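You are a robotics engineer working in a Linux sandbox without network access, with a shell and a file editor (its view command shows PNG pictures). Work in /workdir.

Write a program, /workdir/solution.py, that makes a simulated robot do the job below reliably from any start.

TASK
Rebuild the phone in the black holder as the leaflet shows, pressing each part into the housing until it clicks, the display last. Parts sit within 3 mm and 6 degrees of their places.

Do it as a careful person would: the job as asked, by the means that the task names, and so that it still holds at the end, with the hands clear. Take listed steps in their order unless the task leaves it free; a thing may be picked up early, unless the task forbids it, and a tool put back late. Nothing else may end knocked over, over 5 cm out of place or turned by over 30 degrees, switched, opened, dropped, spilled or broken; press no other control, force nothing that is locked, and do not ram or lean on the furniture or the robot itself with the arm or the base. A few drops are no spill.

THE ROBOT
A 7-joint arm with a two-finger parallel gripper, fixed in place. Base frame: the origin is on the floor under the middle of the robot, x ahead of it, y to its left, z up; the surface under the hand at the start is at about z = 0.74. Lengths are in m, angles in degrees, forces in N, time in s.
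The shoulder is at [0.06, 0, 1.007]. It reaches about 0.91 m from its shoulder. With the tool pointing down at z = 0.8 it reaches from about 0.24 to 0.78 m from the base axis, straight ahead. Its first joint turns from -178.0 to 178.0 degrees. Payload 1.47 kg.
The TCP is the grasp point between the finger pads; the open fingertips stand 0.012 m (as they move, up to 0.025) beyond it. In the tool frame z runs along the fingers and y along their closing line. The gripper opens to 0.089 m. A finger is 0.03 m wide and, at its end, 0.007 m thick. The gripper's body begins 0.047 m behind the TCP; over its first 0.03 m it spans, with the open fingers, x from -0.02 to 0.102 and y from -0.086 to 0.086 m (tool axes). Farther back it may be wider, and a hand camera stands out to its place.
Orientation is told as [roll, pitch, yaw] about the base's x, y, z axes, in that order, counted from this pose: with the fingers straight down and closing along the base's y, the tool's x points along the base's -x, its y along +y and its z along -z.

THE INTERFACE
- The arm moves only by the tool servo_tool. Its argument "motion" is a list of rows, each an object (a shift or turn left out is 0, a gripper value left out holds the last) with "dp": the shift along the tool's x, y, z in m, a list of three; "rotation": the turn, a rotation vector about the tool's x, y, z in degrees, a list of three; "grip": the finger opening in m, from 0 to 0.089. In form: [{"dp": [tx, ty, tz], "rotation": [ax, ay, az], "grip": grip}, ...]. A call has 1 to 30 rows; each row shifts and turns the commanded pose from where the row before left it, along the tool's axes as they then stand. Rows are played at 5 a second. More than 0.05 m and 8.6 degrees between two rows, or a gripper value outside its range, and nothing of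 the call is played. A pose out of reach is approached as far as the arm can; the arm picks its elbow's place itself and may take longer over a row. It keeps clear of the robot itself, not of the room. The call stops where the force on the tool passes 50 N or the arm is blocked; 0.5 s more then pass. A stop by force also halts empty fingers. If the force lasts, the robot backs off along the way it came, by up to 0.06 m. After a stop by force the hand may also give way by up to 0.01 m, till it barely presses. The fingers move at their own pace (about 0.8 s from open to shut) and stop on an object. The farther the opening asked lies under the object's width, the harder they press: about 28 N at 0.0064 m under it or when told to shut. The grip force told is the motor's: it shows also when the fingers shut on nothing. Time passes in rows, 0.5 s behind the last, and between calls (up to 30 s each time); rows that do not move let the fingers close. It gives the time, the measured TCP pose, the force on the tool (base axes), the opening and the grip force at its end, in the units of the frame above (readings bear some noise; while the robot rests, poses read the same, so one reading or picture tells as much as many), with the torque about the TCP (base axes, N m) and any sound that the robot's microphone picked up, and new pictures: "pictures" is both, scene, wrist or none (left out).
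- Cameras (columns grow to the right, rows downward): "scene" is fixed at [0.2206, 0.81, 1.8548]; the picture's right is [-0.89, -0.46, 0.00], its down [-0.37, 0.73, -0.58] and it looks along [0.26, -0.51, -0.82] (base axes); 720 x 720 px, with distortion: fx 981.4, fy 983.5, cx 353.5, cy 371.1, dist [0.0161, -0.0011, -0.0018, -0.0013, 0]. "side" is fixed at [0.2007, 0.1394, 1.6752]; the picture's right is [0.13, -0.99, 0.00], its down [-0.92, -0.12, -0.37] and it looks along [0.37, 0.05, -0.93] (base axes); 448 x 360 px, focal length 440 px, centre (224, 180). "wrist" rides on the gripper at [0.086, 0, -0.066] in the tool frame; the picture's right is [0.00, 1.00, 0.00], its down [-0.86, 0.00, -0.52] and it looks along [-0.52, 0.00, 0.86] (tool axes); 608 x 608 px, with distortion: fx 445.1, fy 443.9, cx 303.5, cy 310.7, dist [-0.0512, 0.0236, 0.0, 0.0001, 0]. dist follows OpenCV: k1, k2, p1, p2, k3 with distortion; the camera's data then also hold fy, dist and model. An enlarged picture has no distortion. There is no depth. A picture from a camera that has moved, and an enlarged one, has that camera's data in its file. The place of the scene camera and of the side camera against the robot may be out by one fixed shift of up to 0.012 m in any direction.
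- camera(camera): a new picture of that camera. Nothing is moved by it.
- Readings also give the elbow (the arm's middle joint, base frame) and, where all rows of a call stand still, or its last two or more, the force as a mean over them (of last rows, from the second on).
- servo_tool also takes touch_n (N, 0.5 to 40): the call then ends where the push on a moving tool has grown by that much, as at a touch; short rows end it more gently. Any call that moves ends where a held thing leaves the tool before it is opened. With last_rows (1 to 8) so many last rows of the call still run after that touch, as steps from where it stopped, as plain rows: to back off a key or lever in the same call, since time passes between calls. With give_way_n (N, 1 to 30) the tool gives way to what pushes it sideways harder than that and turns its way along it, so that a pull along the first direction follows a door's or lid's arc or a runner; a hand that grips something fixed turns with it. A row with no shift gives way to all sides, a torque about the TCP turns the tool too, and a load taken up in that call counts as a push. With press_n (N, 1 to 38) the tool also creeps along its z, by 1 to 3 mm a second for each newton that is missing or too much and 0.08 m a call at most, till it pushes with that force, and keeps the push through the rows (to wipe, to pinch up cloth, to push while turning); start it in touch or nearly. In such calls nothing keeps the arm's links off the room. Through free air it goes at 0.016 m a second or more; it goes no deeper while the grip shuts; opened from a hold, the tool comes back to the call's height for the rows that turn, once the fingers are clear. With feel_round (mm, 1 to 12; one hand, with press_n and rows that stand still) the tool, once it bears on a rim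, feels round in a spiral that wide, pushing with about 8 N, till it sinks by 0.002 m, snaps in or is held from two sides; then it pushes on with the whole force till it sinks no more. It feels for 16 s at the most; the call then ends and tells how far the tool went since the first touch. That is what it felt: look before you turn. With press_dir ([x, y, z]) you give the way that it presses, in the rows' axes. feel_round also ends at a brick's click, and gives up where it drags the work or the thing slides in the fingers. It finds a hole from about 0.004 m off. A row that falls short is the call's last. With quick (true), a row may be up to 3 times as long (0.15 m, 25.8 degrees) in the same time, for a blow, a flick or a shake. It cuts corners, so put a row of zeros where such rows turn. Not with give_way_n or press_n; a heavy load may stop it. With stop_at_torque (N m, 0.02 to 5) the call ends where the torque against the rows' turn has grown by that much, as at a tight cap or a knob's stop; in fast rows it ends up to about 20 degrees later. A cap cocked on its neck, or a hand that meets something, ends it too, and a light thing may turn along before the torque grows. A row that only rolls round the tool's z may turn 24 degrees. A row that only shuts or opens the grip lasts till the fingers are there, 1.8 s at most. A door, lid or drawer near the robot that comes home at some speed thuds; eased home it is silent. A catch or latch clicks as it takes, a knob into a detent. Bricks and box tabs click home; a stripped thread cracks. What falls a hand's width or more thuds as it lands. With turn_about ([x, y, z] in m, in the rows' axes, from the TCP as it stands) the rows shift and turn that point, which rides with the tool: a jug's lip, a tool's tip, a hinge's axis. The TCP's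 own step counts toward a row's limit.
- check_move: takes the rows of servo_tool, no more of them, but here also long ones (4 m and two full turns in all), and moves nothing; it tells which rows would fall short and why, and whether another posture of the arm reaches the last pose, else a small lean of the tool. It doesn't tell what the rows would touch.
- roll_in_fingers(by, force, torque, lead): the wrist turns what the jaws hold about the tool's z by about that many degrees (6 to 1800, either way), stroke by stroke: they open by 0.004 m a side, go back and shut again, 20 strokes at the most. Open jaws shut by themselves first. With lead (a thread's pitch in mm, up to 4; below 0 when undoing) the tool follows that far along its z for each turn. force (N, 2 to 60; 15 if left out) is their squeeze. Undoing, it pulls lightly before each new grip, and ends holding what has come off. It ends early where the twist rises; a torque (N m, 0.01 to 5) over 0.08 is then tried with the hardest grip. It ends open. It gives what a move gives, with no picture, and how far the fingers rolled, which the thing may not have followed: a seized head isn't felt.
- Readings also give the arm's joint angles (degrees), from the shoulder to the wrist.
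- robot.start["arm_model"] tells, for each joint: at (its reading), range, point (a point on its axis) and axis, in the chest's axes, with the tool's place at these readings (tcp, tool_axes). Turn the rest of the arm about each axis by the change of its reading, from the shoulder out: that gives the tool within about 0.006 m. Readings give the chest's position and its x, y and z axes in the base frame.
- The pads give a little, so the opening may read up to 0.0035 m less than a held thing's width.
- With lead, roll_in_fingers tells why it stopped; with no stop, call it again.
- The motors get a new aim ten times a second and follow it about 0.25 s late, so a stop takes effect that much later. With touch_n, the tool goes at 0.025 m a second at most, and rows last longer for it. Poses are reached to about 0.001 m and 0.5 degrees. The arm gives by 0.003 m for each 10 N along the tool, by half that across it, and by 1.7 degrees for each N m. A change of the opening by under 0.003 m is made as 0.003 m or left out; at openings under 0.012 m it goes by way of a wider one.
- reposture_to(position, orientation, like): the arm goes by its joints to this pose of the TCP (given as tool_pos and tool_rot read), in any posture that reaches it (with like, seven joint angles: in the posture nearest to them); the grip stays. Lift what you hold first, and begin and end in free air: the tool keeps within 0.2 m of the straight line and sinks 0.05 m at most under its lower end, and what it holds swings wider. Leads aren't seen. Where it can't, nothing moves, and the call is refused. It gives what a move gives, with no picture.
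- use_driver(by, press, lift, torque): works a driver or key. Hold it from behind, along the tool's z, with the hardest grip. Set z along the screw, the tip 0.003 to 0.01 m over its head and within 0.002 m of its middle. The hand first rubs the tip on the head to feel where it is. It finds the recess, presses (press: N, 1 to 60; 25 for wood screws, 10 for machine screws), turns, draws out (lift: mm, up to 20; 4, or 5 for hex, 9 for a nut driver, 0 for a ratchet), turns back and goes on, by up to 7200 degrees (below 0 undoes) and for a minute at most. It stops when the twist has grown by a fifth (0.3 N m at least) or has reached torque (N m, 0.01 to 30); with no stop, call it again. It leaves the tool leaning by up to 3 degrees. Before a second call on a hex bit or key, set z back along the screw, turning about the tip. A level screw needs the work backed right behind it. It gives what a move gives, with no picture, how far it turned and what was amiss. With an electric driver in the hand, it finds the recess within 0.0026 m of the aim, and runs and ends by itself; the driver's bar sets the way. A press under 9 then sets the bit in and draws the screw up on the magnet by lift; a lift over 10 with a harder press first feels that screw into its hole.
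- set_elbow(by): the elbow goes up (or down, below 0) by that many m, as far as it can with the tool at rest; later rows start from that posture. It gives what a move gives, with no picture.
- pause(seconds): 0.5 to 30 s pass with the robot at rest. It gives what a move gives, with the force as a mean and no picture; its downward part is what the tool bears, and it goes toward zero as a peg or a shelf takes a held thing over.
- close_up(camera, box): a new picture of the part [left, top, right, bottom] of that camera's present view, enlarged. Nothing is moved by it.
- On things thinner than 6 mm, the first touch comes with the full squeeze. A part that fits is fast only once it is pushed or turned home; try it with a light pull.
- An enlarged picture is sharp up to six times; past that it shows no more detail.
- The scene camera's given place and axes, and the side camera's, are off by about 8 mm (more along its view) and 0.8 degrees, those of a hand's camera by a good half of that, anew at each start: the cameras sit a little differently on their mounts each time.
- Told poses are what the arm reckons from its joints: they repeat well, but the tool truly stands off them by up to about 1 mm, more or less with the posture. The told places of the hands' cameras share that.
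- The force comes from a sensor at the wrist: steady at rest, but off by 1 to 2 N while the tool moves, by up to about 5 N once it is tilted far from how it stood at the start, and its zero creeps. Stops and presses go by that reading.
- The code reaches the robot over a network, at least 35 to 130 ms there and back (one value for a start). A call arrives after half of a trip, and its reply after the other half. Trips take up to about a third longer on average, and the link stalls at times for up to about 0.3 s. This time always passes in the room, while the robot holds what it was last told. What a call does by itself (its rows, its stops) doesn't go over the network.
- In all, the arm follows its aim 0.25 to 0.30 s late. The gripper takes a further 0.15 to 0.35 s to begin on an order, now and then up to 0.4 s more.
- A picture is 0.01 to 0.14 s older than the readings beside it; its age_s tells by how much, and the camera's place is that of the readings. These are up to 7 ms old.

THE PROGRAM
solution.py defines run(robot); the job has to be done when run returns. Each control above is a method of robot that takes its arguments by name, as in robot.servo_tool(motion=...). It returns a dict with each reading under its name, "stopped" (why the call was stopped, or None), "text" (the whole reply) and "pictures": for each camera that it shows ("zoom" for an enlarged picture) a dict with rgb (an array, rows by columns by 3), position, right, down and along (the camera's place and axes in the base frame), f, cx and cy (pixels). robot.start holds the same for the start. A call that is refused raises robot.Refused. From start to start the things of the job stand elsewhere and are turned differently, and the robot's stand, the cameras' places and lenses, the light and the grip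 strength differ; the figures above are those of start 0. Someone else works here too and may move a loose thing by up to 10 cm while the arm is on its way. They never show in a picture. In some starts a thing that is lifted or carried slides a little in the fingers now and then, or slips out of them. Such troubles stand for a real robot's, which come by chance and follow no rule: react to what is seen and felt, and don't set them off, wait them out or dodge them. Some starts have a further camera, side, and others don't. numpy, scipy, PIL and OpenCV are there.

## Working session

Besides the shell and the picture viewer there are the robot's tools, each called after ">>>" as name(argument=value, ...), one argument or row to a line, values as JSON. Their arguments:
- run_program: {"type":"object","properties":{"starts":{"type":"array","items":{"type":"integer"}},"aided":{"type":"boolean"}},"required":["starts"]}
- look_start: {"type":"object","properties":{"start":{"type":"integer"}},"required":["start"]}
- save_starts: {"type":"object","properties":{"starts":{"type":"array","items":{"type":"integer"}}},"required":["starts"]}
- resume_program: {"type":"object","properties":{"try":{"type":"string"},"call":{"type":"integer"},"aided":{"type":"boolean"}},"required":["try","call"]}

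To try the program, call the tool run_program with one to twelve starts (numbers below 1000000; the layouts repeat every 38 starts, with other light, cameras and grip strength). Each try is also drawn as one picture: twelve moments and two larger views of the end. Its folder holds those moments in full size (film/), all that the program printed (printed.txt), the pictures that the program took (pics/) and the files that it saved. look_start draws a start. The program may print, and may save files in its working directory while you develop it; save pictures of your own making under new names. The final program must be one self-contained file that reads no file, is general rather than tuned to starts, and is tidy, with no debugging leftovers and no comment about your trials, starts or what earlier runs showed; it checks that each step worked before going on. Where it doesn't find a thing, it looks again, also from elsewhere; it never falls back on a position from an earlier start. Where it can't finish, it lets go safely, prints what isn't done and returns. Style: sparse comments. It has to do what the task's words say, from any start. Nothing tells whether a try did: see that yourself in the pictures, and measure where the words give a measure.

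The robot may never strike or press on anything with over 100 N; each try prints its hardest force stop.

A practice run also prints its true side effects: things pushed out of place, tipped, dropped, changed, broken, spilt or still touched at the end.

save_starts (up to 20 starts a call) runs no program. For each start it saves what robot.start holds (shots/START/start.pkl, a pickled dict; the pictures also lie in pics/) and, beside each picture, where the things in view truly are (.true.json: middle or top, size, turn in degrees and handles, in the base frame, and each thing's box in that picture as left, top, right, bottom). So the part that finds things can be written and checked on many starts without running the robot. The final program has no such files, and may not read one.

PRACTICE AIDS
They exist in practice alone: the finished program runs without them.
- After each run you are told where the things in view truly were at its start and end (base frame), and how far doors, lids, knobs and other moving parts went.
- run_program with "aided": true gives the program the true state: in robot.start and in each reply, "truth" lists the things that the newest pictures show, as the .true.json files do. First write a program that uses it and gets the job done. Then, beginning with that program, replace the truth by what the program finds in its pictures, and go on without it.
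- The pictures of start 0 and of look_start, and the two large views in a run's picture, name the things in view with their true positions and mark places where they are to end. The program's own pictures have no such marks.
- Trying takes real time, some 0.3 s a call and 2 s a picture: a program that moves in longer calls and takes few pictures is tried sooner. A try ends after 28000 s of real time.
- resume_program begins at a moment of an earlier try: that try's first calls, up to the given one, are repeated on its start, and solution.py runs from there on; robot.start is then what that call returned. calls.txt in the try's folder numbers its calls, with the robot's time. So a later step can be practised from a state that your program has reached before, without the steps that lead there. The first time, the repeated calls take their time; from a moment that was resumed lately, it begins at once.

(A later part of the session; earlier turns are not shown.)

```bash
cd /workdir && cat src/c_view.py src/d_hand.py
```

```text
# ---------------------------------------------------------------- pictures

class View:
    """A picture with its camera; mount corrects the told place of the camera."""

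    def __init__(self, picture, mount=np.eye(4)):
        self.rgb = np.ascontiguousarray(picture["rgb"], np.float32)
        self.told = shift(*np.multiply(picture["position"], 1000.0))
        axes = np.array([picture["right"], picture["down"], picture["along"]], float).T
        self.told[:3, :3] = Rotation.from_matrix(axes).as_matrix()
        self.pose = self.told @ mount
        self.f = np.array([picture["f"], picture.get("fy", picture["f"])], float)
        self.centre = np.array([picture["cx"], picture["cy"]]) - 0.5
        self.dist = picture.get("dist")
        self.clear = np.ones(self.rgb.shape[:2], np.uint8)
        self.blurred = {}

    def project(self, points):
        c = apply(inv(self.pose), points)
        xy = np.clip(c[..., :2] / np.maximum(c[..., 2:], 1.0), -2, 2)
        if self.dist is not None:
            k1, k2, p1, p2, k3 = self.dist
            x, y = xy[..., 0], xy[..., 1]
            r2 = x * x + y * y
            g = 1 + r2 * (k1 + r2 * (k2 + r2 * k3))
            xy = np.stack([x * g + 2 * p1 * x * y + p2 * (r2 + 2 * x * x), y * g + p1 * (r2 + 2 * y * y) + 2 * p2 * x * y], -1)
        return xy * self.f + self.centre

    def scale_at(self, points):
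        """Pixels to the mm."""
        return self.f[0] / np.maximum(apply(inv(self.pose), points)[..., 2], 1.0)

    def at_height(self, pose, z):
        """The pose moved along the line of sight."""
        ray = pose[:3, 3] - self.pose[:3, 3]
        return shift(*ray / ray[2] * (z - pose[2, 3])) @ pose

    def covered(self, corners):
        hull = cv2.convexHull(self.project(corners).round().astype(np.int32))
        return cv2.fillConvexPoly(np.zeros_like(self.clear), hull, 1)

    def hide(self, corners):
        self.clear &= 1 - self.covered(corners)

    def sample(self, uv, blur):
        """Colours at a 2-D array of picture points, and whether they can be seen."""
        blur = max(round(blur * 2) / 2, 0.5)
        if blur not in self.blurred:
            self.blurred[blur] = cv2.GaussianBlur(self.rgb, (0, 0), blur)
        uv = uv.astype(np.float32)
        return (cv2.remap(self.blurred[blur], uv, None, cv2.INTER_LINEAR, borderMode=cv2.BORDER_REPLICATE),
                cv2.remap(self.clear, uv, None, cv2.INTER_NEAREST) > 0)


Edges = namedtuple("Edges", "view index points found across seen")


def find_edges(view, part, pose, reach):
    """Looks for each of the part's edges within reach of where this pose puts it."""
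    e = part.edges
    eye = apply(inv(pose), view.pose[:3, 3])
    points = np.c_[e[:, :2], np.where(((eye[:2] - e[:, :2]) * e[:, 2:4]).sum(1) > 0, e[:, 4], e[:, 5])]
    normals = np.c_[e[:, 2:4], np.zeros(len(e))]
    uv = view.project(apply(pose, points))
    along = view.project(apply(pose, points + 0.1 * np.cross([0, 0, 1], normals))) - uv
    along /= np.maximum(norm(along), 1e-9)[:, None]
    across = along[:, ::-1] * [-1, 1]
    scale = view.scale_at(apply(pose, points))
    half = max(reach * np.median(scale), 3.0)
    offsets = np.linspace(-half, half, 21)
    step = offsets[1] - offsets[0]
    line = uv[:, None] + offsets[:, None] * across[:, None]
    colours, clear = zip(*[view.sample(line + k * max(step, 1.5) * along[:, None], min(max(0.7 * step, 1.0), 3.0)) for k in (-1, 0, 1)])
    slope = np.gradient(np.mean(colours, 0), axis=1) / min(step, 1.4)
    strength = np.where(e[:, 9:] < 0, norm(slope), (slope * e[:, None, 6:9]).sum(-1))
    rows = np.arange(len(e))
    best = np.argmax((strength * clear[1] * (1 - 0.5 * (offsets / half) ** 2))[:, 1:-1], 1) + 1
    before, peak, after = (strength[rows, best + k] for k in (-1, 0, 1))
    exact = offsets[best] + step * np.clip(0.5 * (after - before) / np.maximum(2 * peak - before - after, 1e-6), -1, 1)
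    seen = clear[1][:, 6:15].all(1)
    good = seen & (peak > 2.5)
    found = uv + exact[:, None] * across
    return Edges(view, rows[good], points[good], found[good], (across / scale[:, None])[good], seen)


def misfit(edges, pose):
    return ((edges.view.project(apply(pose, edges.points)) - edges.found) * edges.across).sum(1)


Fit = namedtuple("Fit", "pose agreement visible edges")

# How far a pose may stray from the guess, in the part's axes: three shifts and three turns.
LEVEL = (9, 9, 0.001, 0.001, 0.001, 20)
RAISED = (9, 9, 9, 0.001, 0.001, 20)
FREE = (9, 9, 9, 20, 20, 20)


def fit_pose(views, part, guess, freedom=LEVEL, reach=1.2):
    """Fits the part's edges to the pictures; agreement is the share of the edges in sight that match."""
    freedom = np.array(freedom, float)
    if part.period == 0:
        freedom[5] = 0.001
    x = np.zeros(6)
    grain = max(0.06, 0.7 / max(v.scale_at(guess[:3, 3]) for v in views))
    for reach in np.geomspace(reach, 0.35, 3 if reach < 2 else 5):
        edges = [find_edges(v, part, guess @ from_vector(x), reach) for v in views]

        def errors(at):
            return np.concatenate([misfit(e, guess @ from_vector(at)) for e in edges])

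        r = errors(x)
        jac = np.stack([(errors(x + d) - r) / 0.01 for d in np.eye(6) * 0.01], 1)
        move = np.zeros(6)
        for spread in np.geomspace(max(reach / 2, grain), max(reach / 6, grain), 6):
            weight = 1 / (1 + ((r + jac @ move) / spread) ** 2) ** 2 / (3 * spread) ** 2
            move = -np.linalg.solve(jac.T * weight @ jac + np.diag(freedom ** -2), jac.T @ (weight * r) + x / freedom ** 2)
        x += move
    seen = sum(e.seen.sum() for e in edges)
    agreement = (abs(errors(x)) < 2 * grain).sum() / max(seen, 1)
    return Fit(guess @ from_vector(x), agreement, seen / len(part.edges) / len(views), edges)


def grid_on(plane, width, height, scale):
    """Points of a plane as the pixels of a picture from above."""
    xs = (np.arange(2 * int(width * scale / 2) + 1) - int(width * scale / 2)) / scale
    ys = (np.arange(2 * int(height * scale / 2) + 1) - int(height * scale / 2)) / scale
    x, y = np.meshgrid(xs, -ys)
    return apply(plane, np.stack([x, y, 0 * x], -1))


def from_above(view, plane, width, height, scale):
    points = grid_on(plane, width, height, scale)
    return (*view.sample(view.project(points), 0.4 * view.scale_at(plane[:3, 3]) / scale), points)


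def ramp(value, zero, one):
    return np.clip((value - zero) / (one - zero), 0, 1)


def likeness(rgb, scale=1.0):
    """For each colour, how well each pixel shows it. Glare makes black grey and bright colours pale."""
    hue, sat, val = cv2.split(cv2.cvtColor(rgb, cv2.COLOR_RGB2HSV))
    plain = ramp(sat + 0.15 * ramp(abs(hue - 40), 25, 15), 0.40, 0.28)
    around = cv2.morphologyEx(val, cv2.MORPH_CLOSE, np.ones((2 * int(4.5 * scale) + 1,) * 2, np.uint8))
    like = {"black": np.maximum(ramp(val, 140, 70), ramp(val / (around + 1), 0.8, 0.6)) * ramp((sat - 0.2) * val, 14, 5),
            "silver": plain * ramp(val, 60, 85), "grey": plain * ramp(val, 35, 55) * ramp(val, 220, 170)}
    sat = sat * (1 + 0.6 * ramp(val, 180, 255))
    for name, (centre, spread, least) in HUES.items():
        like[name] = ramp(abs(wrap(hue - centre)), spread + 6, spread) * ramp(sat, least - 0.14, least) * ramp(val, 25, 45)
    return like


def probes(part, scale):
    """Points on the part for each of its colours, and points just round it."""
    points = grid_on(np.eye(4), part.w, part.h, 2 * scale)[..., :2].reshape(-1, 2)
    areas = {part.colour: outside_by(points, 0, 0, part.w, part.h, part.r) * scale < -0.7}
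    for mark in part.marks:
        distance = outside_by(points, *mark[1:6]) * scale
        areas = {colour: area & (distance > 0.7) for colour, area in areas.items()}
        if min(mark.w, mark.h) * scale > 4.5:
            areas[mark.colour] = areas.get(mark.colour, False) | (distance < -0.7)
    chance = np.random.default_rng(0)
    grown = 3 / scale + part.thick
    ring = outline(0, 0, part.w + grown, part.h + grown, part.r + grown / 2, (part.w + part.h) / 14)[0]
    return {colour: chance.permutation(points[area])[:60 if colour == part.colour else 30]
            for colour, area in areas.items() if area.sum() > 12}, ring


Sighting = namedtuple("Sighting", "quality pose")


def search(view, part, guess, radius, yaws, scale, count=1, apart=0.6):
    """The poses near the guess that best show the part's colours; apart is how much it must stand out."""
    size = 2 * (radius + part.radius) + 12 / scale
    rgb, clear, points = from_above(view, guess @ shift(z=part.thick), size, size, scale)
    like = {colour: np.where(clear, image, np.float32(0.25)) for colour, image in likeness(rgb, scale).items()}
    areas, ring = probes(part, min(scale, view.scale_at(guess[:3, 3])))
    places = apply(inv(guess), points)[..., :2].reshape(-1, 2)
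    window = np.ones((int(2 * part.radius * scale),) * 2, np.uint8)
    hopeful = np.min([cv2.dilate(like[colour], window) for colour in areas], 0).ravel() > 0.5
    index = np.union1d(np.flatnonzero(hopeful & (abs(places).max(1) <= radius)), [len(places) // 2])

    def share(colour, offsets, yaw):
        steps = (offsets @ turn(z=yaw)[:2, :2].T * scale).round().astype(int) @ [1, -len(clear)]
        return sum(like[colour].take(index + step) for step in steps) / len(steps)

    scores = np.array([(1 - apart * share(part.colour, ring, yaw))
                       * np.prod([share(*area, yaw) + 0.01 for area in areas.items()], 0) ** (1 / len(areas)) for yaw in yaws])
    best, hits = scores.max(0), []
    for _ in range(count):
        near = norm(places[index] - places[index[best.argmax()]]) < min(part.w, part.h) / 2
        rows, columns = np.nonzero(scores[:, near] >= best.max() - 0.01)
        yaw = yaws[scores[:, best.argmax()].argmax()]
        yaw += np.median(np.clip(wrap(np.take(yaws, rows) - yaw, part.period or 360), -10, 10))
        hits.append(Sighting(best.max(), guess @ lying(*places[index[near]][columns].mean(0), 0, yaw)))
        best[near] = 0
    return hits


def candidates(view, part, guess, radius, count):
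    step = 5 if part.big else 10
    yaws = np.arange(0, max(part.period, 1), step) - part.period // (2 * step) * step
    scale = np.clip(36 / part.radius, 0.6, 2)
    return [hit for hit in search(view, part, guess, radius, yaws, scale, count) if hit.quality > 0.25]


def examine(view, part, guess, freedom):
    """Fits the part from a rough pose; the quality tells how well both edges and colours match."""
    scale = min(64 / part.radius, 4)
    pose = search(view, part, guess, 4, np.arange(-6, 7, 2) if part.period else [0], scale)[0].pose
    starts = [pose, guess] + [fit_pose([view], part, pose, first, 4).pose for first in (RAISED, freedom) if part.big]
    fit = max((fit_pose([view], part, start, freedom) for start in starts), key=lambda f: f.agreement * f.visible)
    if fit.agreement < 0.75 and (freedom != LEVEL or part.thin):
        # It may lie higher or lower than thought, or lean on something.
        angle = 8 if part.big else 25
        starts = [view.at_height(pose, pose[2, 3] + rise) for rise in (-5, 0, 5)]
        starts += [pose @ turn(x, y) for x, y in ((angle, 0), (-angle, 0), (0, angle), (0, -angle))]
        starts = [fit_pose([view], part, start, FREE, 4 if part.big else 2).pose for start in starts]
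        other = max((fit_pose([view], part, start, FREE) for start in starts), key=lambda f: f.agreement * f.visible)
        if other.agreement > (fit.agreement if part.big else 0.9):
            fit = other
    colours = search(view, part, fit.pose, 0, [0], scale, apart=0 if part.marks else 0.6)[0].quality
    return Sighting(fit.agreement * min(2 * fit.visible, 1) * colours ** 0.5, fit.pose)


# ---------------------------------------------------------------- the arm

DOWN = turn(y=180)
SHOULDER = np.array([60.0, 0.0, 1007.0])
FINGER = 14.5  # half a fingertip's width


def tip_length(opening):
    """How far the fingertips stand beyond the TCP at this opening."""
    return np.interp(opening, [0, 10, 20, 32, 45, 60, 75, 89], [23.6, 24.4, 24.5, 24.1, 22.8, 20.5, 16.6, 11.6])


def fingertips(pose, opening, wider=0.0):
    """Points on the ends and lower edges of the fingers, from this opening to a wider one."""
    ys = np.arange(opening / 2 + 1, (opening + wider) / 2 + 8.5, 1.2)
    ends = lattice(np.linspace(-FINGER, FINGER, 21), [*ys, *-ys], [0])
    edges = lattice([-FINGER, FINGER], [*ys, *-ys], range(-16, 0, 2))
    return apply(pose @ shift(z=tip_length(opening)), np.r_[ends, edges])


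def lowest(pose, opening):
    half = opening / 2 + 8
    return apply(pose, lattice([-FINGER, FINGER], [-half, half], [tip_length(opening)]))[:, 2].min()


def azimuth(point):
    return heading(point[:2] - SHOULDER[:2])


def lean_of(pose):
    """The turn that takes straight down to the tool's axis."""
    axis = np.cross([0, 0, -1], pose[:3, 2])
    return axis / max(norm(axis), 1e-9) * tilt_of(pose)


def twist_of(pose):
    """The wrist's turn: 0 with the hand camera on the far side, near 180 at the last joint's ends."""
    return wrap(yaw_of(turn(*-lean_of(pose)) @ pose) - azimuth(pose[:3, 3]))


def to_polar(pose):
    point = pose[:3, 3]
    return np.r_[azimuth(point), norm(point[:2] - SHOULDER[:2]), point[2], twist_of(pose), lean_of(pose)]


def from_polar(bearing, radius, z, twist, *lean):
    point = apply(lying(*SHOULDER[:2], z, bearing), [radius, 0, 0])
    return shift(*point) @ turn(*lean) @ turn(z=bearing + twist) @ turn(x=180)


def strain(pose):
    """A cost that rises as the pose nears the end of the arm's reach or of the wrist's turn."""
    wrist = pose[:3, 3] - 247 * pose[:3, 2] - SHOULDER
    along = wrist @ pose[:3, 2]
    stretch = np.hypot(along, norm(wrist - along * pose[:3, 2]) - 76)
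    twist = abs(twist_of(pose))
    return 5 * max(stretch - 632, 0) + 5 * max(twist + tilt_of(pose) - 163, 0) + 0.05 * max(twist - 100, 0) + 0.002 * twist


class Hand:
    def __init__(self, robot):
        self.robot = robot
        self.clicks = 0
        self.note(robot.start)
        self.aim = self.pose.copy()
        self.chance = np.random.default_rng(0)

    def note(self, reply):
        self.pose = shift(*np.multiply(reply["tool_pos"], 1000.0))
        self.pose[:3, :3] = Rotation.from_euler("xyz", reply["tool_rot"], degrees=True).as_matrix() @ DOWN[:3, :3]
        self.opening = reply["grip_width"] * 1000.0
        self.squeeze = reply["finger_force"]
        self.tip = lowest(self.pose, self.opening)
        self.force = np.array(reply.get("mean force", reply["ft_force"]), float)
        self.joints = reply["joint angles"]
        self.stopped = reply["stopped"]
        self.clicks += str(reply.get("heard")).count("snap")
        log_reply(self, reply)  #DEV

    def play(self, poses, grip=None, **options):
        """Runs through the poses, one a row. Returns whether it got to the end."""
        for first in range(0, len(poses), 30):
            rows, last = [], self.aim
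            for pose in poses[first:first + 30]:
                v = to_vector(inv(last) @ pose)
                rows.append({"dp": (v[:3] / 1000).tolist(), "rotation": v[3:].tolist()})
                last = pose
            if grip is not None and first == 0:
                rows[0]["grip"] = float(np.clip(grip, 0, 88.8)) / 1000
            self.note(self.robot.servo_tool(motion=rows, **options))
            if self.stopped:
                way = last[:3, 3] - self.aim[:3, 3]
                way /= max(norm(way), 1e-9)
                last = shift(*way * (way @ (self.pose[:3, 3] - self.aim[:3, 3]))) @ self.aim
            off, angle = gap(last, self.pose)
            arrived = off < 2 + 0.8 * norm(self.force) and angle < 1.5 + 0.1 * norm(self.force)
            self.aim = last if arrived and "press_n" not in options else self.pose.copy()
            if self.stopped or off > 6 + 0.8 * norm(self.force) or angle > 5:
                return False
        return True

    def line(self, goal, step=40.0, start=None):
        """Rows toward the goal, round the base and never across the last joint's end."""
        a, b = to_polar(self.aim if start is None else start), to_polar(goal)
        d = b - a
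        length = norm([np.radians(d[0]) * max(a[1], b[1]), d[1], d[2]])
        count = int(max(length / step, (abs(d[0] + d[3]) + norm(d[4:])) / 8)) + 1
        return [from_polar(*v) for v in np.linspace(a, b, count + 1)[1:]]

    def move(self, goal, step=40.0, **options):
        return self.play(self.line(goal, step), **options)

    def settle(self, goal, across=1.0, up=1.0, grip=None):
        """Comes to rest at goal. The arm stops a little off by chance, so it steps back and tries again."""
        way = self.line(goal, 20)
        for _ in range(10):
            if not self.play(way + [goal] * 2, grip):
                return False
            miss = self.pose[:3, 3] - goal[:3, 3]
            self.aim = self.aim @ from_vector(to_vector(inv(self.aim) @ self.pose) * np.repeat([0.5, 0.25], 3))
            if norm(miss[:2]) < across and abs(miss[2]) < up and gap(goal, self.pose)[1] < 0.6:
                break
            way, grip = [shift(z=2) @ goal @ from_vector(self.chance.uniform(-1, 1, 6) * [1.5, 1.2, 1, 0.7, 0.7, 0.7]), goal], None
        return True

    def grip(self, opening):
        self.play([self.aim] * 3, grip=opening)

    def feel_down(self, distance, force=2):
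        """Sinks slowly. Returns whether it touched something."""
        self.move(shift(z=-distance) @ self.aim, 1, touch_n=force)
        return bool(self.stopped)

    def push(self, limit, done):
        """Pushes down ever harder until done() or the limit, easing the sideways force, and lets up again."""
        start = self.aim
        for _ in range(15):
            if done() or norm(self.force) > limit or not self.play([shift(*0.15 * self.force[:2], -3) @ self.aim] * 3):
                break
        log("push", to_vector(inv(start) @ self.pose), self.force, done())  #DEV
        self.play([start, shift(z=4) @ start])

    def rise(self, distance, step=20):
        self.move(shift(z=distance) @ self.aim, step)

    def raise_elbow(self):
        if abs(self.joints[2]) > 25:
            self.note(self.robot.set_elbow(by=0.2))
            self.aim = self.pose.copy()

    def face(self, bearing):
        """Takes up a plain posture, elbow up, high over the table."""
        goal = from_polar(bearing, 400, SHOULDER[2] + 50, 0, 0, 0, 0)
        angles = Rotation.from_matrix((goal @ DOWN)[:3, :3]).as_euler("xyz", degrees=True)
        self.note(self.robot.reposture_to(position=(goal[:3, 3] / 1000).tolist(), orientation=angles.tolist(),
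                                          like=[float(bearing), 10, 0, 100, 0, 70, 0]))
        self.aim = goal
```

```bash
cd /workdir && cat src/e_bench.py
```

```text
# ---------------------------------------------------------------- the bench

# Something that stands on the table: the pose of its top and its size.
Block = namedtuple("Block", "pose w h")
PLATE_HEIGHT, POST_HEIGHT, TRAY_HEIGHT, PEDESTAL_HEIGHT, TRAVEL_HEIGHT = 14, 20.6, 4, 12, 42
HOLDER_SHAPE = [(0, 0, PLATE_HEIGHT, HOLDER.w, HOLDER.h), *[(0, y, POST_HEIGHT, 22, 6) for y in (-67, 67)],
                *[(x, y, POST_HEIGHT, 6, 19) for x in (-33, 33) for y in (-30.5, 30.5)]]
HOUSING_SHAPE = [(0, 0, 3.1, 60, 128), *[(x, 0, 5.2, 1.7, 128) for x in (-29.15, 29.15)],
                 *[(0, y, 5.2, 60, 1.7) for y in (-63.15, 63.15)]]


def level(pose):
    return lying(*pose[:3, 3], yaw_of(pose))


def block_of(part, pose):
    return Block(lying(*pose[:2, 3], part.corners(pose)[:, 2].max(), yaw_of(pose)), part.w, part.h)


def block_round(points, z):
    (x, y), (w, h), yaw = cv2.minAreaRect(np.float32(points[:, :2]))
    return Block(lying(x, y, z, yaw), w, h)


def corners_of(block):
    return apply(block.pose, lattice([-block.w / 2, block.w / 2], [-block.h / 2, block.h / 2], [0]))


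def beyond(block, points):
    return outside_by(apply(inv(block.pose), points), 0, 0, block.w, block.h, 0)


def blobs(mask, thinnest, least):
    """The connected areas of a mask, the largest first."""
    mask = cv2.morphologyEx(np.uint8(mask), cv2.MORPH_OPEN, np.ones((thinnest, thinnest), np.uint8))
    labels = cv2.connectedComponents(mask)[1]
    sizes = np.bincount(labels.ravel())
    return [labels == k for k in np.argsort(-sizes) if k and sizes[k] > least]


def blue_areas(view, plane, size, scale):
    rgb, clear, points = from_above(view, plane, size, size, scale)
    blue = (likeness(rgb)["blue"] > 0.7) & clear & (rgb[..., 2] > 85) & (norm(points[..., :2] - SHOULDER[:2]) < 920)
    return [points[area] for area in blobs(blue, int(10 * scale), 4000 * scale ** 2)]


class Bench:
    """What the robot has seen of the table, and the safe ways over it."""

    def __init__(self, robot, hand):
        self.robot, self.hand = robot, hand
        self.lens = View(robot.start["pictures"]["wrist"])
        self.camera = inv(hand.pose) @ self.lens.told
        self.mount = np.eye(4)
        self.table, self.doubt = 740.0, 4.0
        self.holder = self.phone = self.overview = self.unknown = None
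        self.trays, self.pedestals, self.unnamed, self.places, self.fitted = [], [], [], {}, []

    # ------------------------------------------------------------ getting about

    def ground(self, points, without=None):
        blocks = self.trays + self.pedestals + self.unnamed
        blocks += [block_of(part, pose) for part, pose in self.places.items() if part is not without]
        blocks += [block_of(part, self.seat(part)) for part in self.fitted]
        for pose, shape in ((self.holder, HOLDER_SHAPE), (self.phone, HOUSING_SHAPE)):
            blocks += [Block(pose @ shift(x, y, z), w, h) for x, y, z, w, h in shape if pose is not None]
        return np.max([np.where(beyond(block, points) < 0.5, block.pose[2, 3], self.table) for block in blocks], 0)

    def floor(self, part, pose):
        """The height of what is known to be under the middle of a part."""
        return self.ground(apply(pose, lattice([-2, 2], [-2, 2], [0])), part).max()

    def relief(self, pose, without):
        """A quick way to tell how far points near this pose would sink into the ground."""
        corner = pose[:3, 3] - 80
        heights = self.ground(corner + lattice(range(161), range(161), [0]), without).reshape(161, 161)
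        return lambda points: (heights[tuple(np.clip(np.rint(points - corner).astype(int), 0, 160).T[:2])] - points[:, 2]).max()

    def seat(self, part):
        phone = self.holder @ shift(z=PLATE_HEIGHT) if self.phone is None else self.phone
        return phone @ shift(*SEATS.get(part, ()))

    def chart(self):
        """Maps how far each point lies beyond the holder and the trays, where tall things may stand."""
        known = np.zeros((600, 600), np.uint8)
        for block in self.trays + [block_of(HOLDER, self.holder)]:
            cv2.fillConvexPoly(known, cv2.convexHull(np.int32(np.r_[corners_of(block), [SHOULDER]][:, :2] / 4 + 300)), 1)
        known = cv2.morphologyEx(known, cv2.MORPH_CLOSE, cv2.getStructuringElement(cv2.MORPH_ELLIPSE, (45, 45)))
        self.unknown = 4 * cv2.distanceTransform(1 - known, cv2.DIST_L2, 5)

    def overhang(self, pose, opening):
        """How much higher the gripper's body would have to be to clear a leaning leaflet wherever it stood."""
        if self.unknown is None:
            return 0.0
        half = 48 + opening / 2
        body = apply(pose, [*lattice([-25, 25], [-half, half], [-47]), (108, -50, -47), (108, 50, -47), (-50, 0, -250)])
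        columns, rows = np.int32(body[:, :2] / 4 + 300).T
        return max((self.table + np.minimum(2 * self.unknown[rows, columns], 290) - body[:, 2]).max(), 0.0)

    def drawn_back(self, pose, opening):
        for _ in range(30):
            if self.overhang(pose, opening):
                way = apply(self.holder, [0, -120, 0])[:2] - pose[:2, 3]
                pose = shift(*way * 12 / max(norm(way), 12)) @ pose
        return pose

    def go(self, goal, grip=None, step=40):
        """Travels over the parts to the goal; beyond the known area it feels its way."""
        hand = self.hand
        opening = max(hand.opening, grip or 0)
        ends = []
        for pose in (hand.aim, goal):
            height = self.table + TRAVEL_HEIGHT + min(self.overhang(pose, opening), 30)
            ends.append(shift(z=max(height - lowest(pose, 20), 0)) @ pose)
        inner = [self.drawn_back(pose, opening) for pose in ends]
        stops = [hand.aim, ends[0], inner[0]] + [self.drawn_back(pose, opening) for pose in hand.line(inner[1], step - 1, inner[0])]
        legs = [hand.line(b, step, a) for a, b in zip(stops, stops[1:])]
        done = gap(hand.aim, ends[0])[0] < 0.1 or hand.play(legs[0])
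        done = done and hand.play(sum(legs[1:], []), grip)
        hand.raise_elbow()
        if done and inner[1] is not ends[1]:
            done = hand.play(hand.line(ends[1], 5) + hand.line(goal, 5, ends[1]), touch_n=6)
        if not (done and hand.settle(goal, 1.5, 1.5)):
            raise Trouble("the hand did not get where it was going")

    # ------------------------------------------------------------ looking

    def look(self, points):
        """A picture from the hand, enlarged to these points, with the fingers masked."""
        hand = self.hand
        self.lens.pose = hand.pose @ self.camera @ self.mount
        size = len(self.lens.rgb)
        uv = np.clip(self.lens.project(points), 0, size)
        side = int(np.clip(np.ptp(uv, axis=0).max(), size / 6 + 1, size))
        left, top = np.clip((uv.min(0) + uv.max(0) - side) / 2, 0, size - side).astype(int).tolist()
        reply = self.robot.close_up(camera="wrist", box=[left, top, left + side, top + side])
        view = View(reply["pictures"]["zoom"], self.mount)
        tip, half = tip_length(hand.opening), hand.opening / 2
        doubt = self.doubt
        for sign in (-1, 1):
            view.hide(apply(hand.pose, lattice([-16 - doubt, 16 + doubt], [sign * (half - doubt), sign * (half + 10 + doubt)], [tip - 40, tip + doubt])))
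            view.hide(apply(hand.pose, lattice([-14, 20 + doubt], [sign * half, sign * (half + 20 + doubt)], [tip - 80, tip - 20])))
            view.hide(apply(hand.pose, lattice([-14, 22 + doubt], [sign * half, sign * (half + 45)], [tip - 80, tip - 45])))
        log_view(view, reply)  #DEV
        return view

    def aim_camera(self, point, distance, twist, lean):
        """Goes where the hand camera has the point at this distance, a little above the picture's middle."""
        bearing = azimuth(point)
        pose = from_polar(bearing, 0, 0, twist, *apply(turn(z=bearing), [0, -lean, 0]))
        pose = shift(*point - apply(pose @ self.camera, [0, -0.1 * distance, distance])) @ pose
        while strain(pose) > 10 and to_polar(pose)[1] > 400:
            pose = from_polar(*to_polar(pose) - 10 * np.eye(7)[1])
        self.go(self.drawn_back(pose, 89), grip=89)

    def overlook(self, point, height=450):
        """Looks straight down on the point."""
        radius = np.clip(norm(point[:2] - SHOULDER[:2]), 430, 800)
        self.aim_camera(apply(lying(*SHOULDER[:2], self.table, azimuth(point)), [radius, 0, 0]), height, 0, 28)

    def look_round(self, point, radius):
        return self.look(lattice([-radius, 0, radius], [-radius, 0, radius], [0]) @ turn(z=azimuth(point))[:3, :3].T + [*point[:2], self.table])

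    def sight(self, part, guess, radius, freedom=None, least=0.35):
        """The pose of the part if a new picture shows it within radius of the guess, else None."""
        freedom = freedom or (FREE if part.big else RAISED)
        view = self.look(part.corners(guess, radius + 3))
        log_case("sight", part.name, guess, radius, freedom)  #DEV
        found = [examine(view, part, guess, freedom)]
        if found[0].quality < 0.7 and radius > 4:
            others = [hit.pose for hit in candidates(view, part, level(guess), radius, 2)]
            found += [examine(view, part, pose, freedom) for pose in others + [found[0].pose @ turn(z=180)] * part.big]
        log("sight", part, [(round(float(f.quality), 2), to_vector(inv(guess) @ f.pose)) for f in found])  #DEV
        found = [f for f in found if f.quality > least and abs(f.pose[2, 3] - guess[2, 3]) < 30]
        return max(found, key=lambda f: f.quality).pose if found else None

    def scan(self, point, radius, parts, within=None):
        """Searches round the point for the parts that are missing, and checks each find in an enlarged picture."""
        view = self.look_round(point, radius)
        if within:
            view.clear &= view.covered(corners_of(within))
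            for part, pose in self.places.items():
                view.hide(part.corners(pose, 3))
        plane = lying(*point[:2], self.table + PEDESTAL_HEIGHT - 2, yaw_of(self.holder))
        log_case("scan", [p.name for p in parts], plane, radius)  #DEV
        for marked in (True, False):
            hits = [(*hit, part) for part in parts if bool(part.marks) == marked and part not in self.places
                    for hit in candidates(view, part, plane, radius, 2 if part.big else 4)]
            for score, guess, part in sorted(hits, key=lambda hit: -hit[0]):
                if part not in self.places and (score > 0.55 or len(parts) == 1):
                    pose = self.sight(part, guess, 5, least=0.6)
                    if pose is not None:
                        self.places[part] = pose
                        view.hide(part.corners(pose, 3))
        return view

    def hunt(self, part):
        """Looks for a part from above, first where it was last, then all over the bench."""
        last = [self.places.pop(part)[:3, 3]] if part in self.places else []
        around = apply(self.holder, lattice([-400, -200, 0, 200, 400], [-200, 0, 200], [0]))

        def nearest_first(spots):
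            return sorted(spots, key=lambda spot: norm(spot - (last or [self.holder[:3, 3]])[0]))

        for spot in last + nearest_first([tray.pose[:3, 3] for tray in self.trays]) + nearest_first(around):
            self.overlook(spot)
            self.scan(spot, 280 if part.big else 150, [part])
            if part in self.places:
                self.unnamed = [block for block in self.unnamed if beyond(block, self.places[part][:3, 3]) > part.radius]
                return
        raise Trouble(f"the {part} is nowhere to be seen")

    # ------------------------------------------------------------ the first survey

    def find_holder(self):
        areas = blue_areas(View(self.robot.start["pictures"]["scene"]), shift(300, 0, self.table), 1800, 0.4)
        spots = [np.concatenate(areas).mean(0)] if areas else []
        spots += [apply(lying(*SHOULDER[:2], 0, bearing), [560, 0, 0]) for bearing in (0, 35, -35, -70, 70, -105, 105)]
        for spot in spots:
            self.hand.face(azimuth(spot))
            self.overlook(spot + apply(turn(z=azimuth(spot)), [40, 0, 0]), 480)
            self.overview = self.look_round(spot, 500)
            for hit in candidates(self.overview, HOLDER, lying(*spot[:2], self.table, 0), 280, 2):
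                self.holder = self.sight(HOLDER, hit.pose, 10)
                if self.holder is not None:
                    return
        raise Trouble("the holder is nowhere to be seen")

    def calibrate(self):
        """Finds how the camera sits on the hand, from views of the holder and one touch of its plate."""
        hand, shots, touches = self.hand, [], []

        def errors(x):
            mount, holder = from_vector(x[:6]), lying(*x[6:])
            off = [to_vector(inv(holder) @ told @ mount @ seen) / np.repeat([0.4, 0.2], 3) for told, seen in shots]
            height = [((shots[k][0] @ mount @ shots[k][1])[2, 3] + PLATE_HEIGHT - z) / 0.05 for k, z in touches]
            return np.r_[np.ravel(off), height, x[:6] / np.repeat([6, 0.7], 3)]

        def shoot():
            view = self.look(HOLDER.corners(self.holder, 15))
            guesses = [hit.pose for hit in search(view, HOLDER, level(self.holder), 25, [-3, 0, 3], 0.6)] + [self.holder]
            best = max((examine(view, HOLDER, guess, FREE) for guess in guesses), key=lambda f: f.quality)
            if best.quality > 0.6:
                shots.append((view.told, inv(view.pose) @ best.pose))
            log("shot", best.quality, to_vector(best.pose))  #DEV
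            return best.quality > 0.6

        def solve():
            x = least_squares(errors, np.r_[to_vector(self.mount), self.holder[:3, 3], yaw_of(self.holder)], loss="soft_l1").x
            self.mount, self.holder = from_vector(x[:6]), lying(*x[6:])
            log("mount", x, errors(x)[:-6])  #DEV

        for twist, lean, distance in ((0, 25, 260), (-95, 0, 230), (95, 0, 230), (60, 0, 260), (-60, 0, 260), (0, 10, 300)):
            if len(shots) < 3:
                self.aim_camera(self.holder[:3, 3], distance, twist, lean)
                if shoot():
                    solve()
        self.table = self.holder[2, 3]
        self.scan(self.holder[:3, 3], 110, [BATTERY])
        spots = [self.holder @ lying(0, y, PLATE_HEIGHT + tip_length(0), 90) @ turn(x=180) for y in (0, -20, -40, 20)]
        for pose in sorted(spots, key=lambda p: self.ground(fingertips(p, 0, 10)).max()):
            self.go(shift(z=22) @ pose, grip=0)
            hand.move(shift(z=6) @ pose, 3, touch_n=3)
            touched = hand.stopped or hand.feel_down(14)
            tip = hand.tip
            hand.rise(8)
            hand.grip(89)
            if touched and abs(tip - lowest(pose, 0)) < 4 and shoot():
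                touches.append((len(shots) - 1, tip))
                break
        if len(shots) < 4 or not touches:
            raise Trouble("the hand camera could not be calibrated")
        solve()
        self.table, self.doubt = self.holder[2, 3], 0.4

    def survey_tray(self, point):
        self.overlook(point)
        view = self.scan(point, 310, [HOUSING, BOARD, BATTERY, DISPLAY])
        plane = shift(*point[:2], self.table + TRAY_HEIGHT)
        areas = blue_areas(view, plane, 560, 0.6)
        if not areas:
            return
        tray = block_round(min(areas, key=lambda area: norm(area.mean(0) - point)), plane[2, 3])
        self.trays.append(tray)
        view = self.scan(tray.pose[:3, 3], 165, [part for part in SEATS if not part.big], tray)
        rgb, clear, points = from_above(view, tray.pose @ shift(z=10), tray.w - 16, tray.h - 16, 1)
        other = clear & (likeness(rgb)["blue"] < 0.2)
        self.unnamed += [block_round(points[area], self.table + PEDESTAL_HEIGHT + 3) for area in blobs(other, 3, 30)]
        log("tray", to_vector(tray.pose), tray[1:], [(to_vector(b.pose), b[1:]) for b in self.unnamed])  #DEV

    def survey(self):
        self.find_holder()
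        self.calibrate()
        self.overview.pose = self.overview.told @ self.mount
        for area in blue_areas(self.overview, self.holder @ shift(z=TRAY_HEIGHT), 900, 0.5)[:2]:
            self.survey_tray(area.mean(0))
        if HOUSING in self.places:
            # The battery's pedestal stands beside the housing; when bare it is blue on blue.
            self.pedestals.append(Block(level(self.places[HOUSING]) @ shift(-84.5, 8), 31, 80))
        self.chart()
        log("places", {part: to_vector(pose) for part, pose in self.places.items()})  #DEV
```

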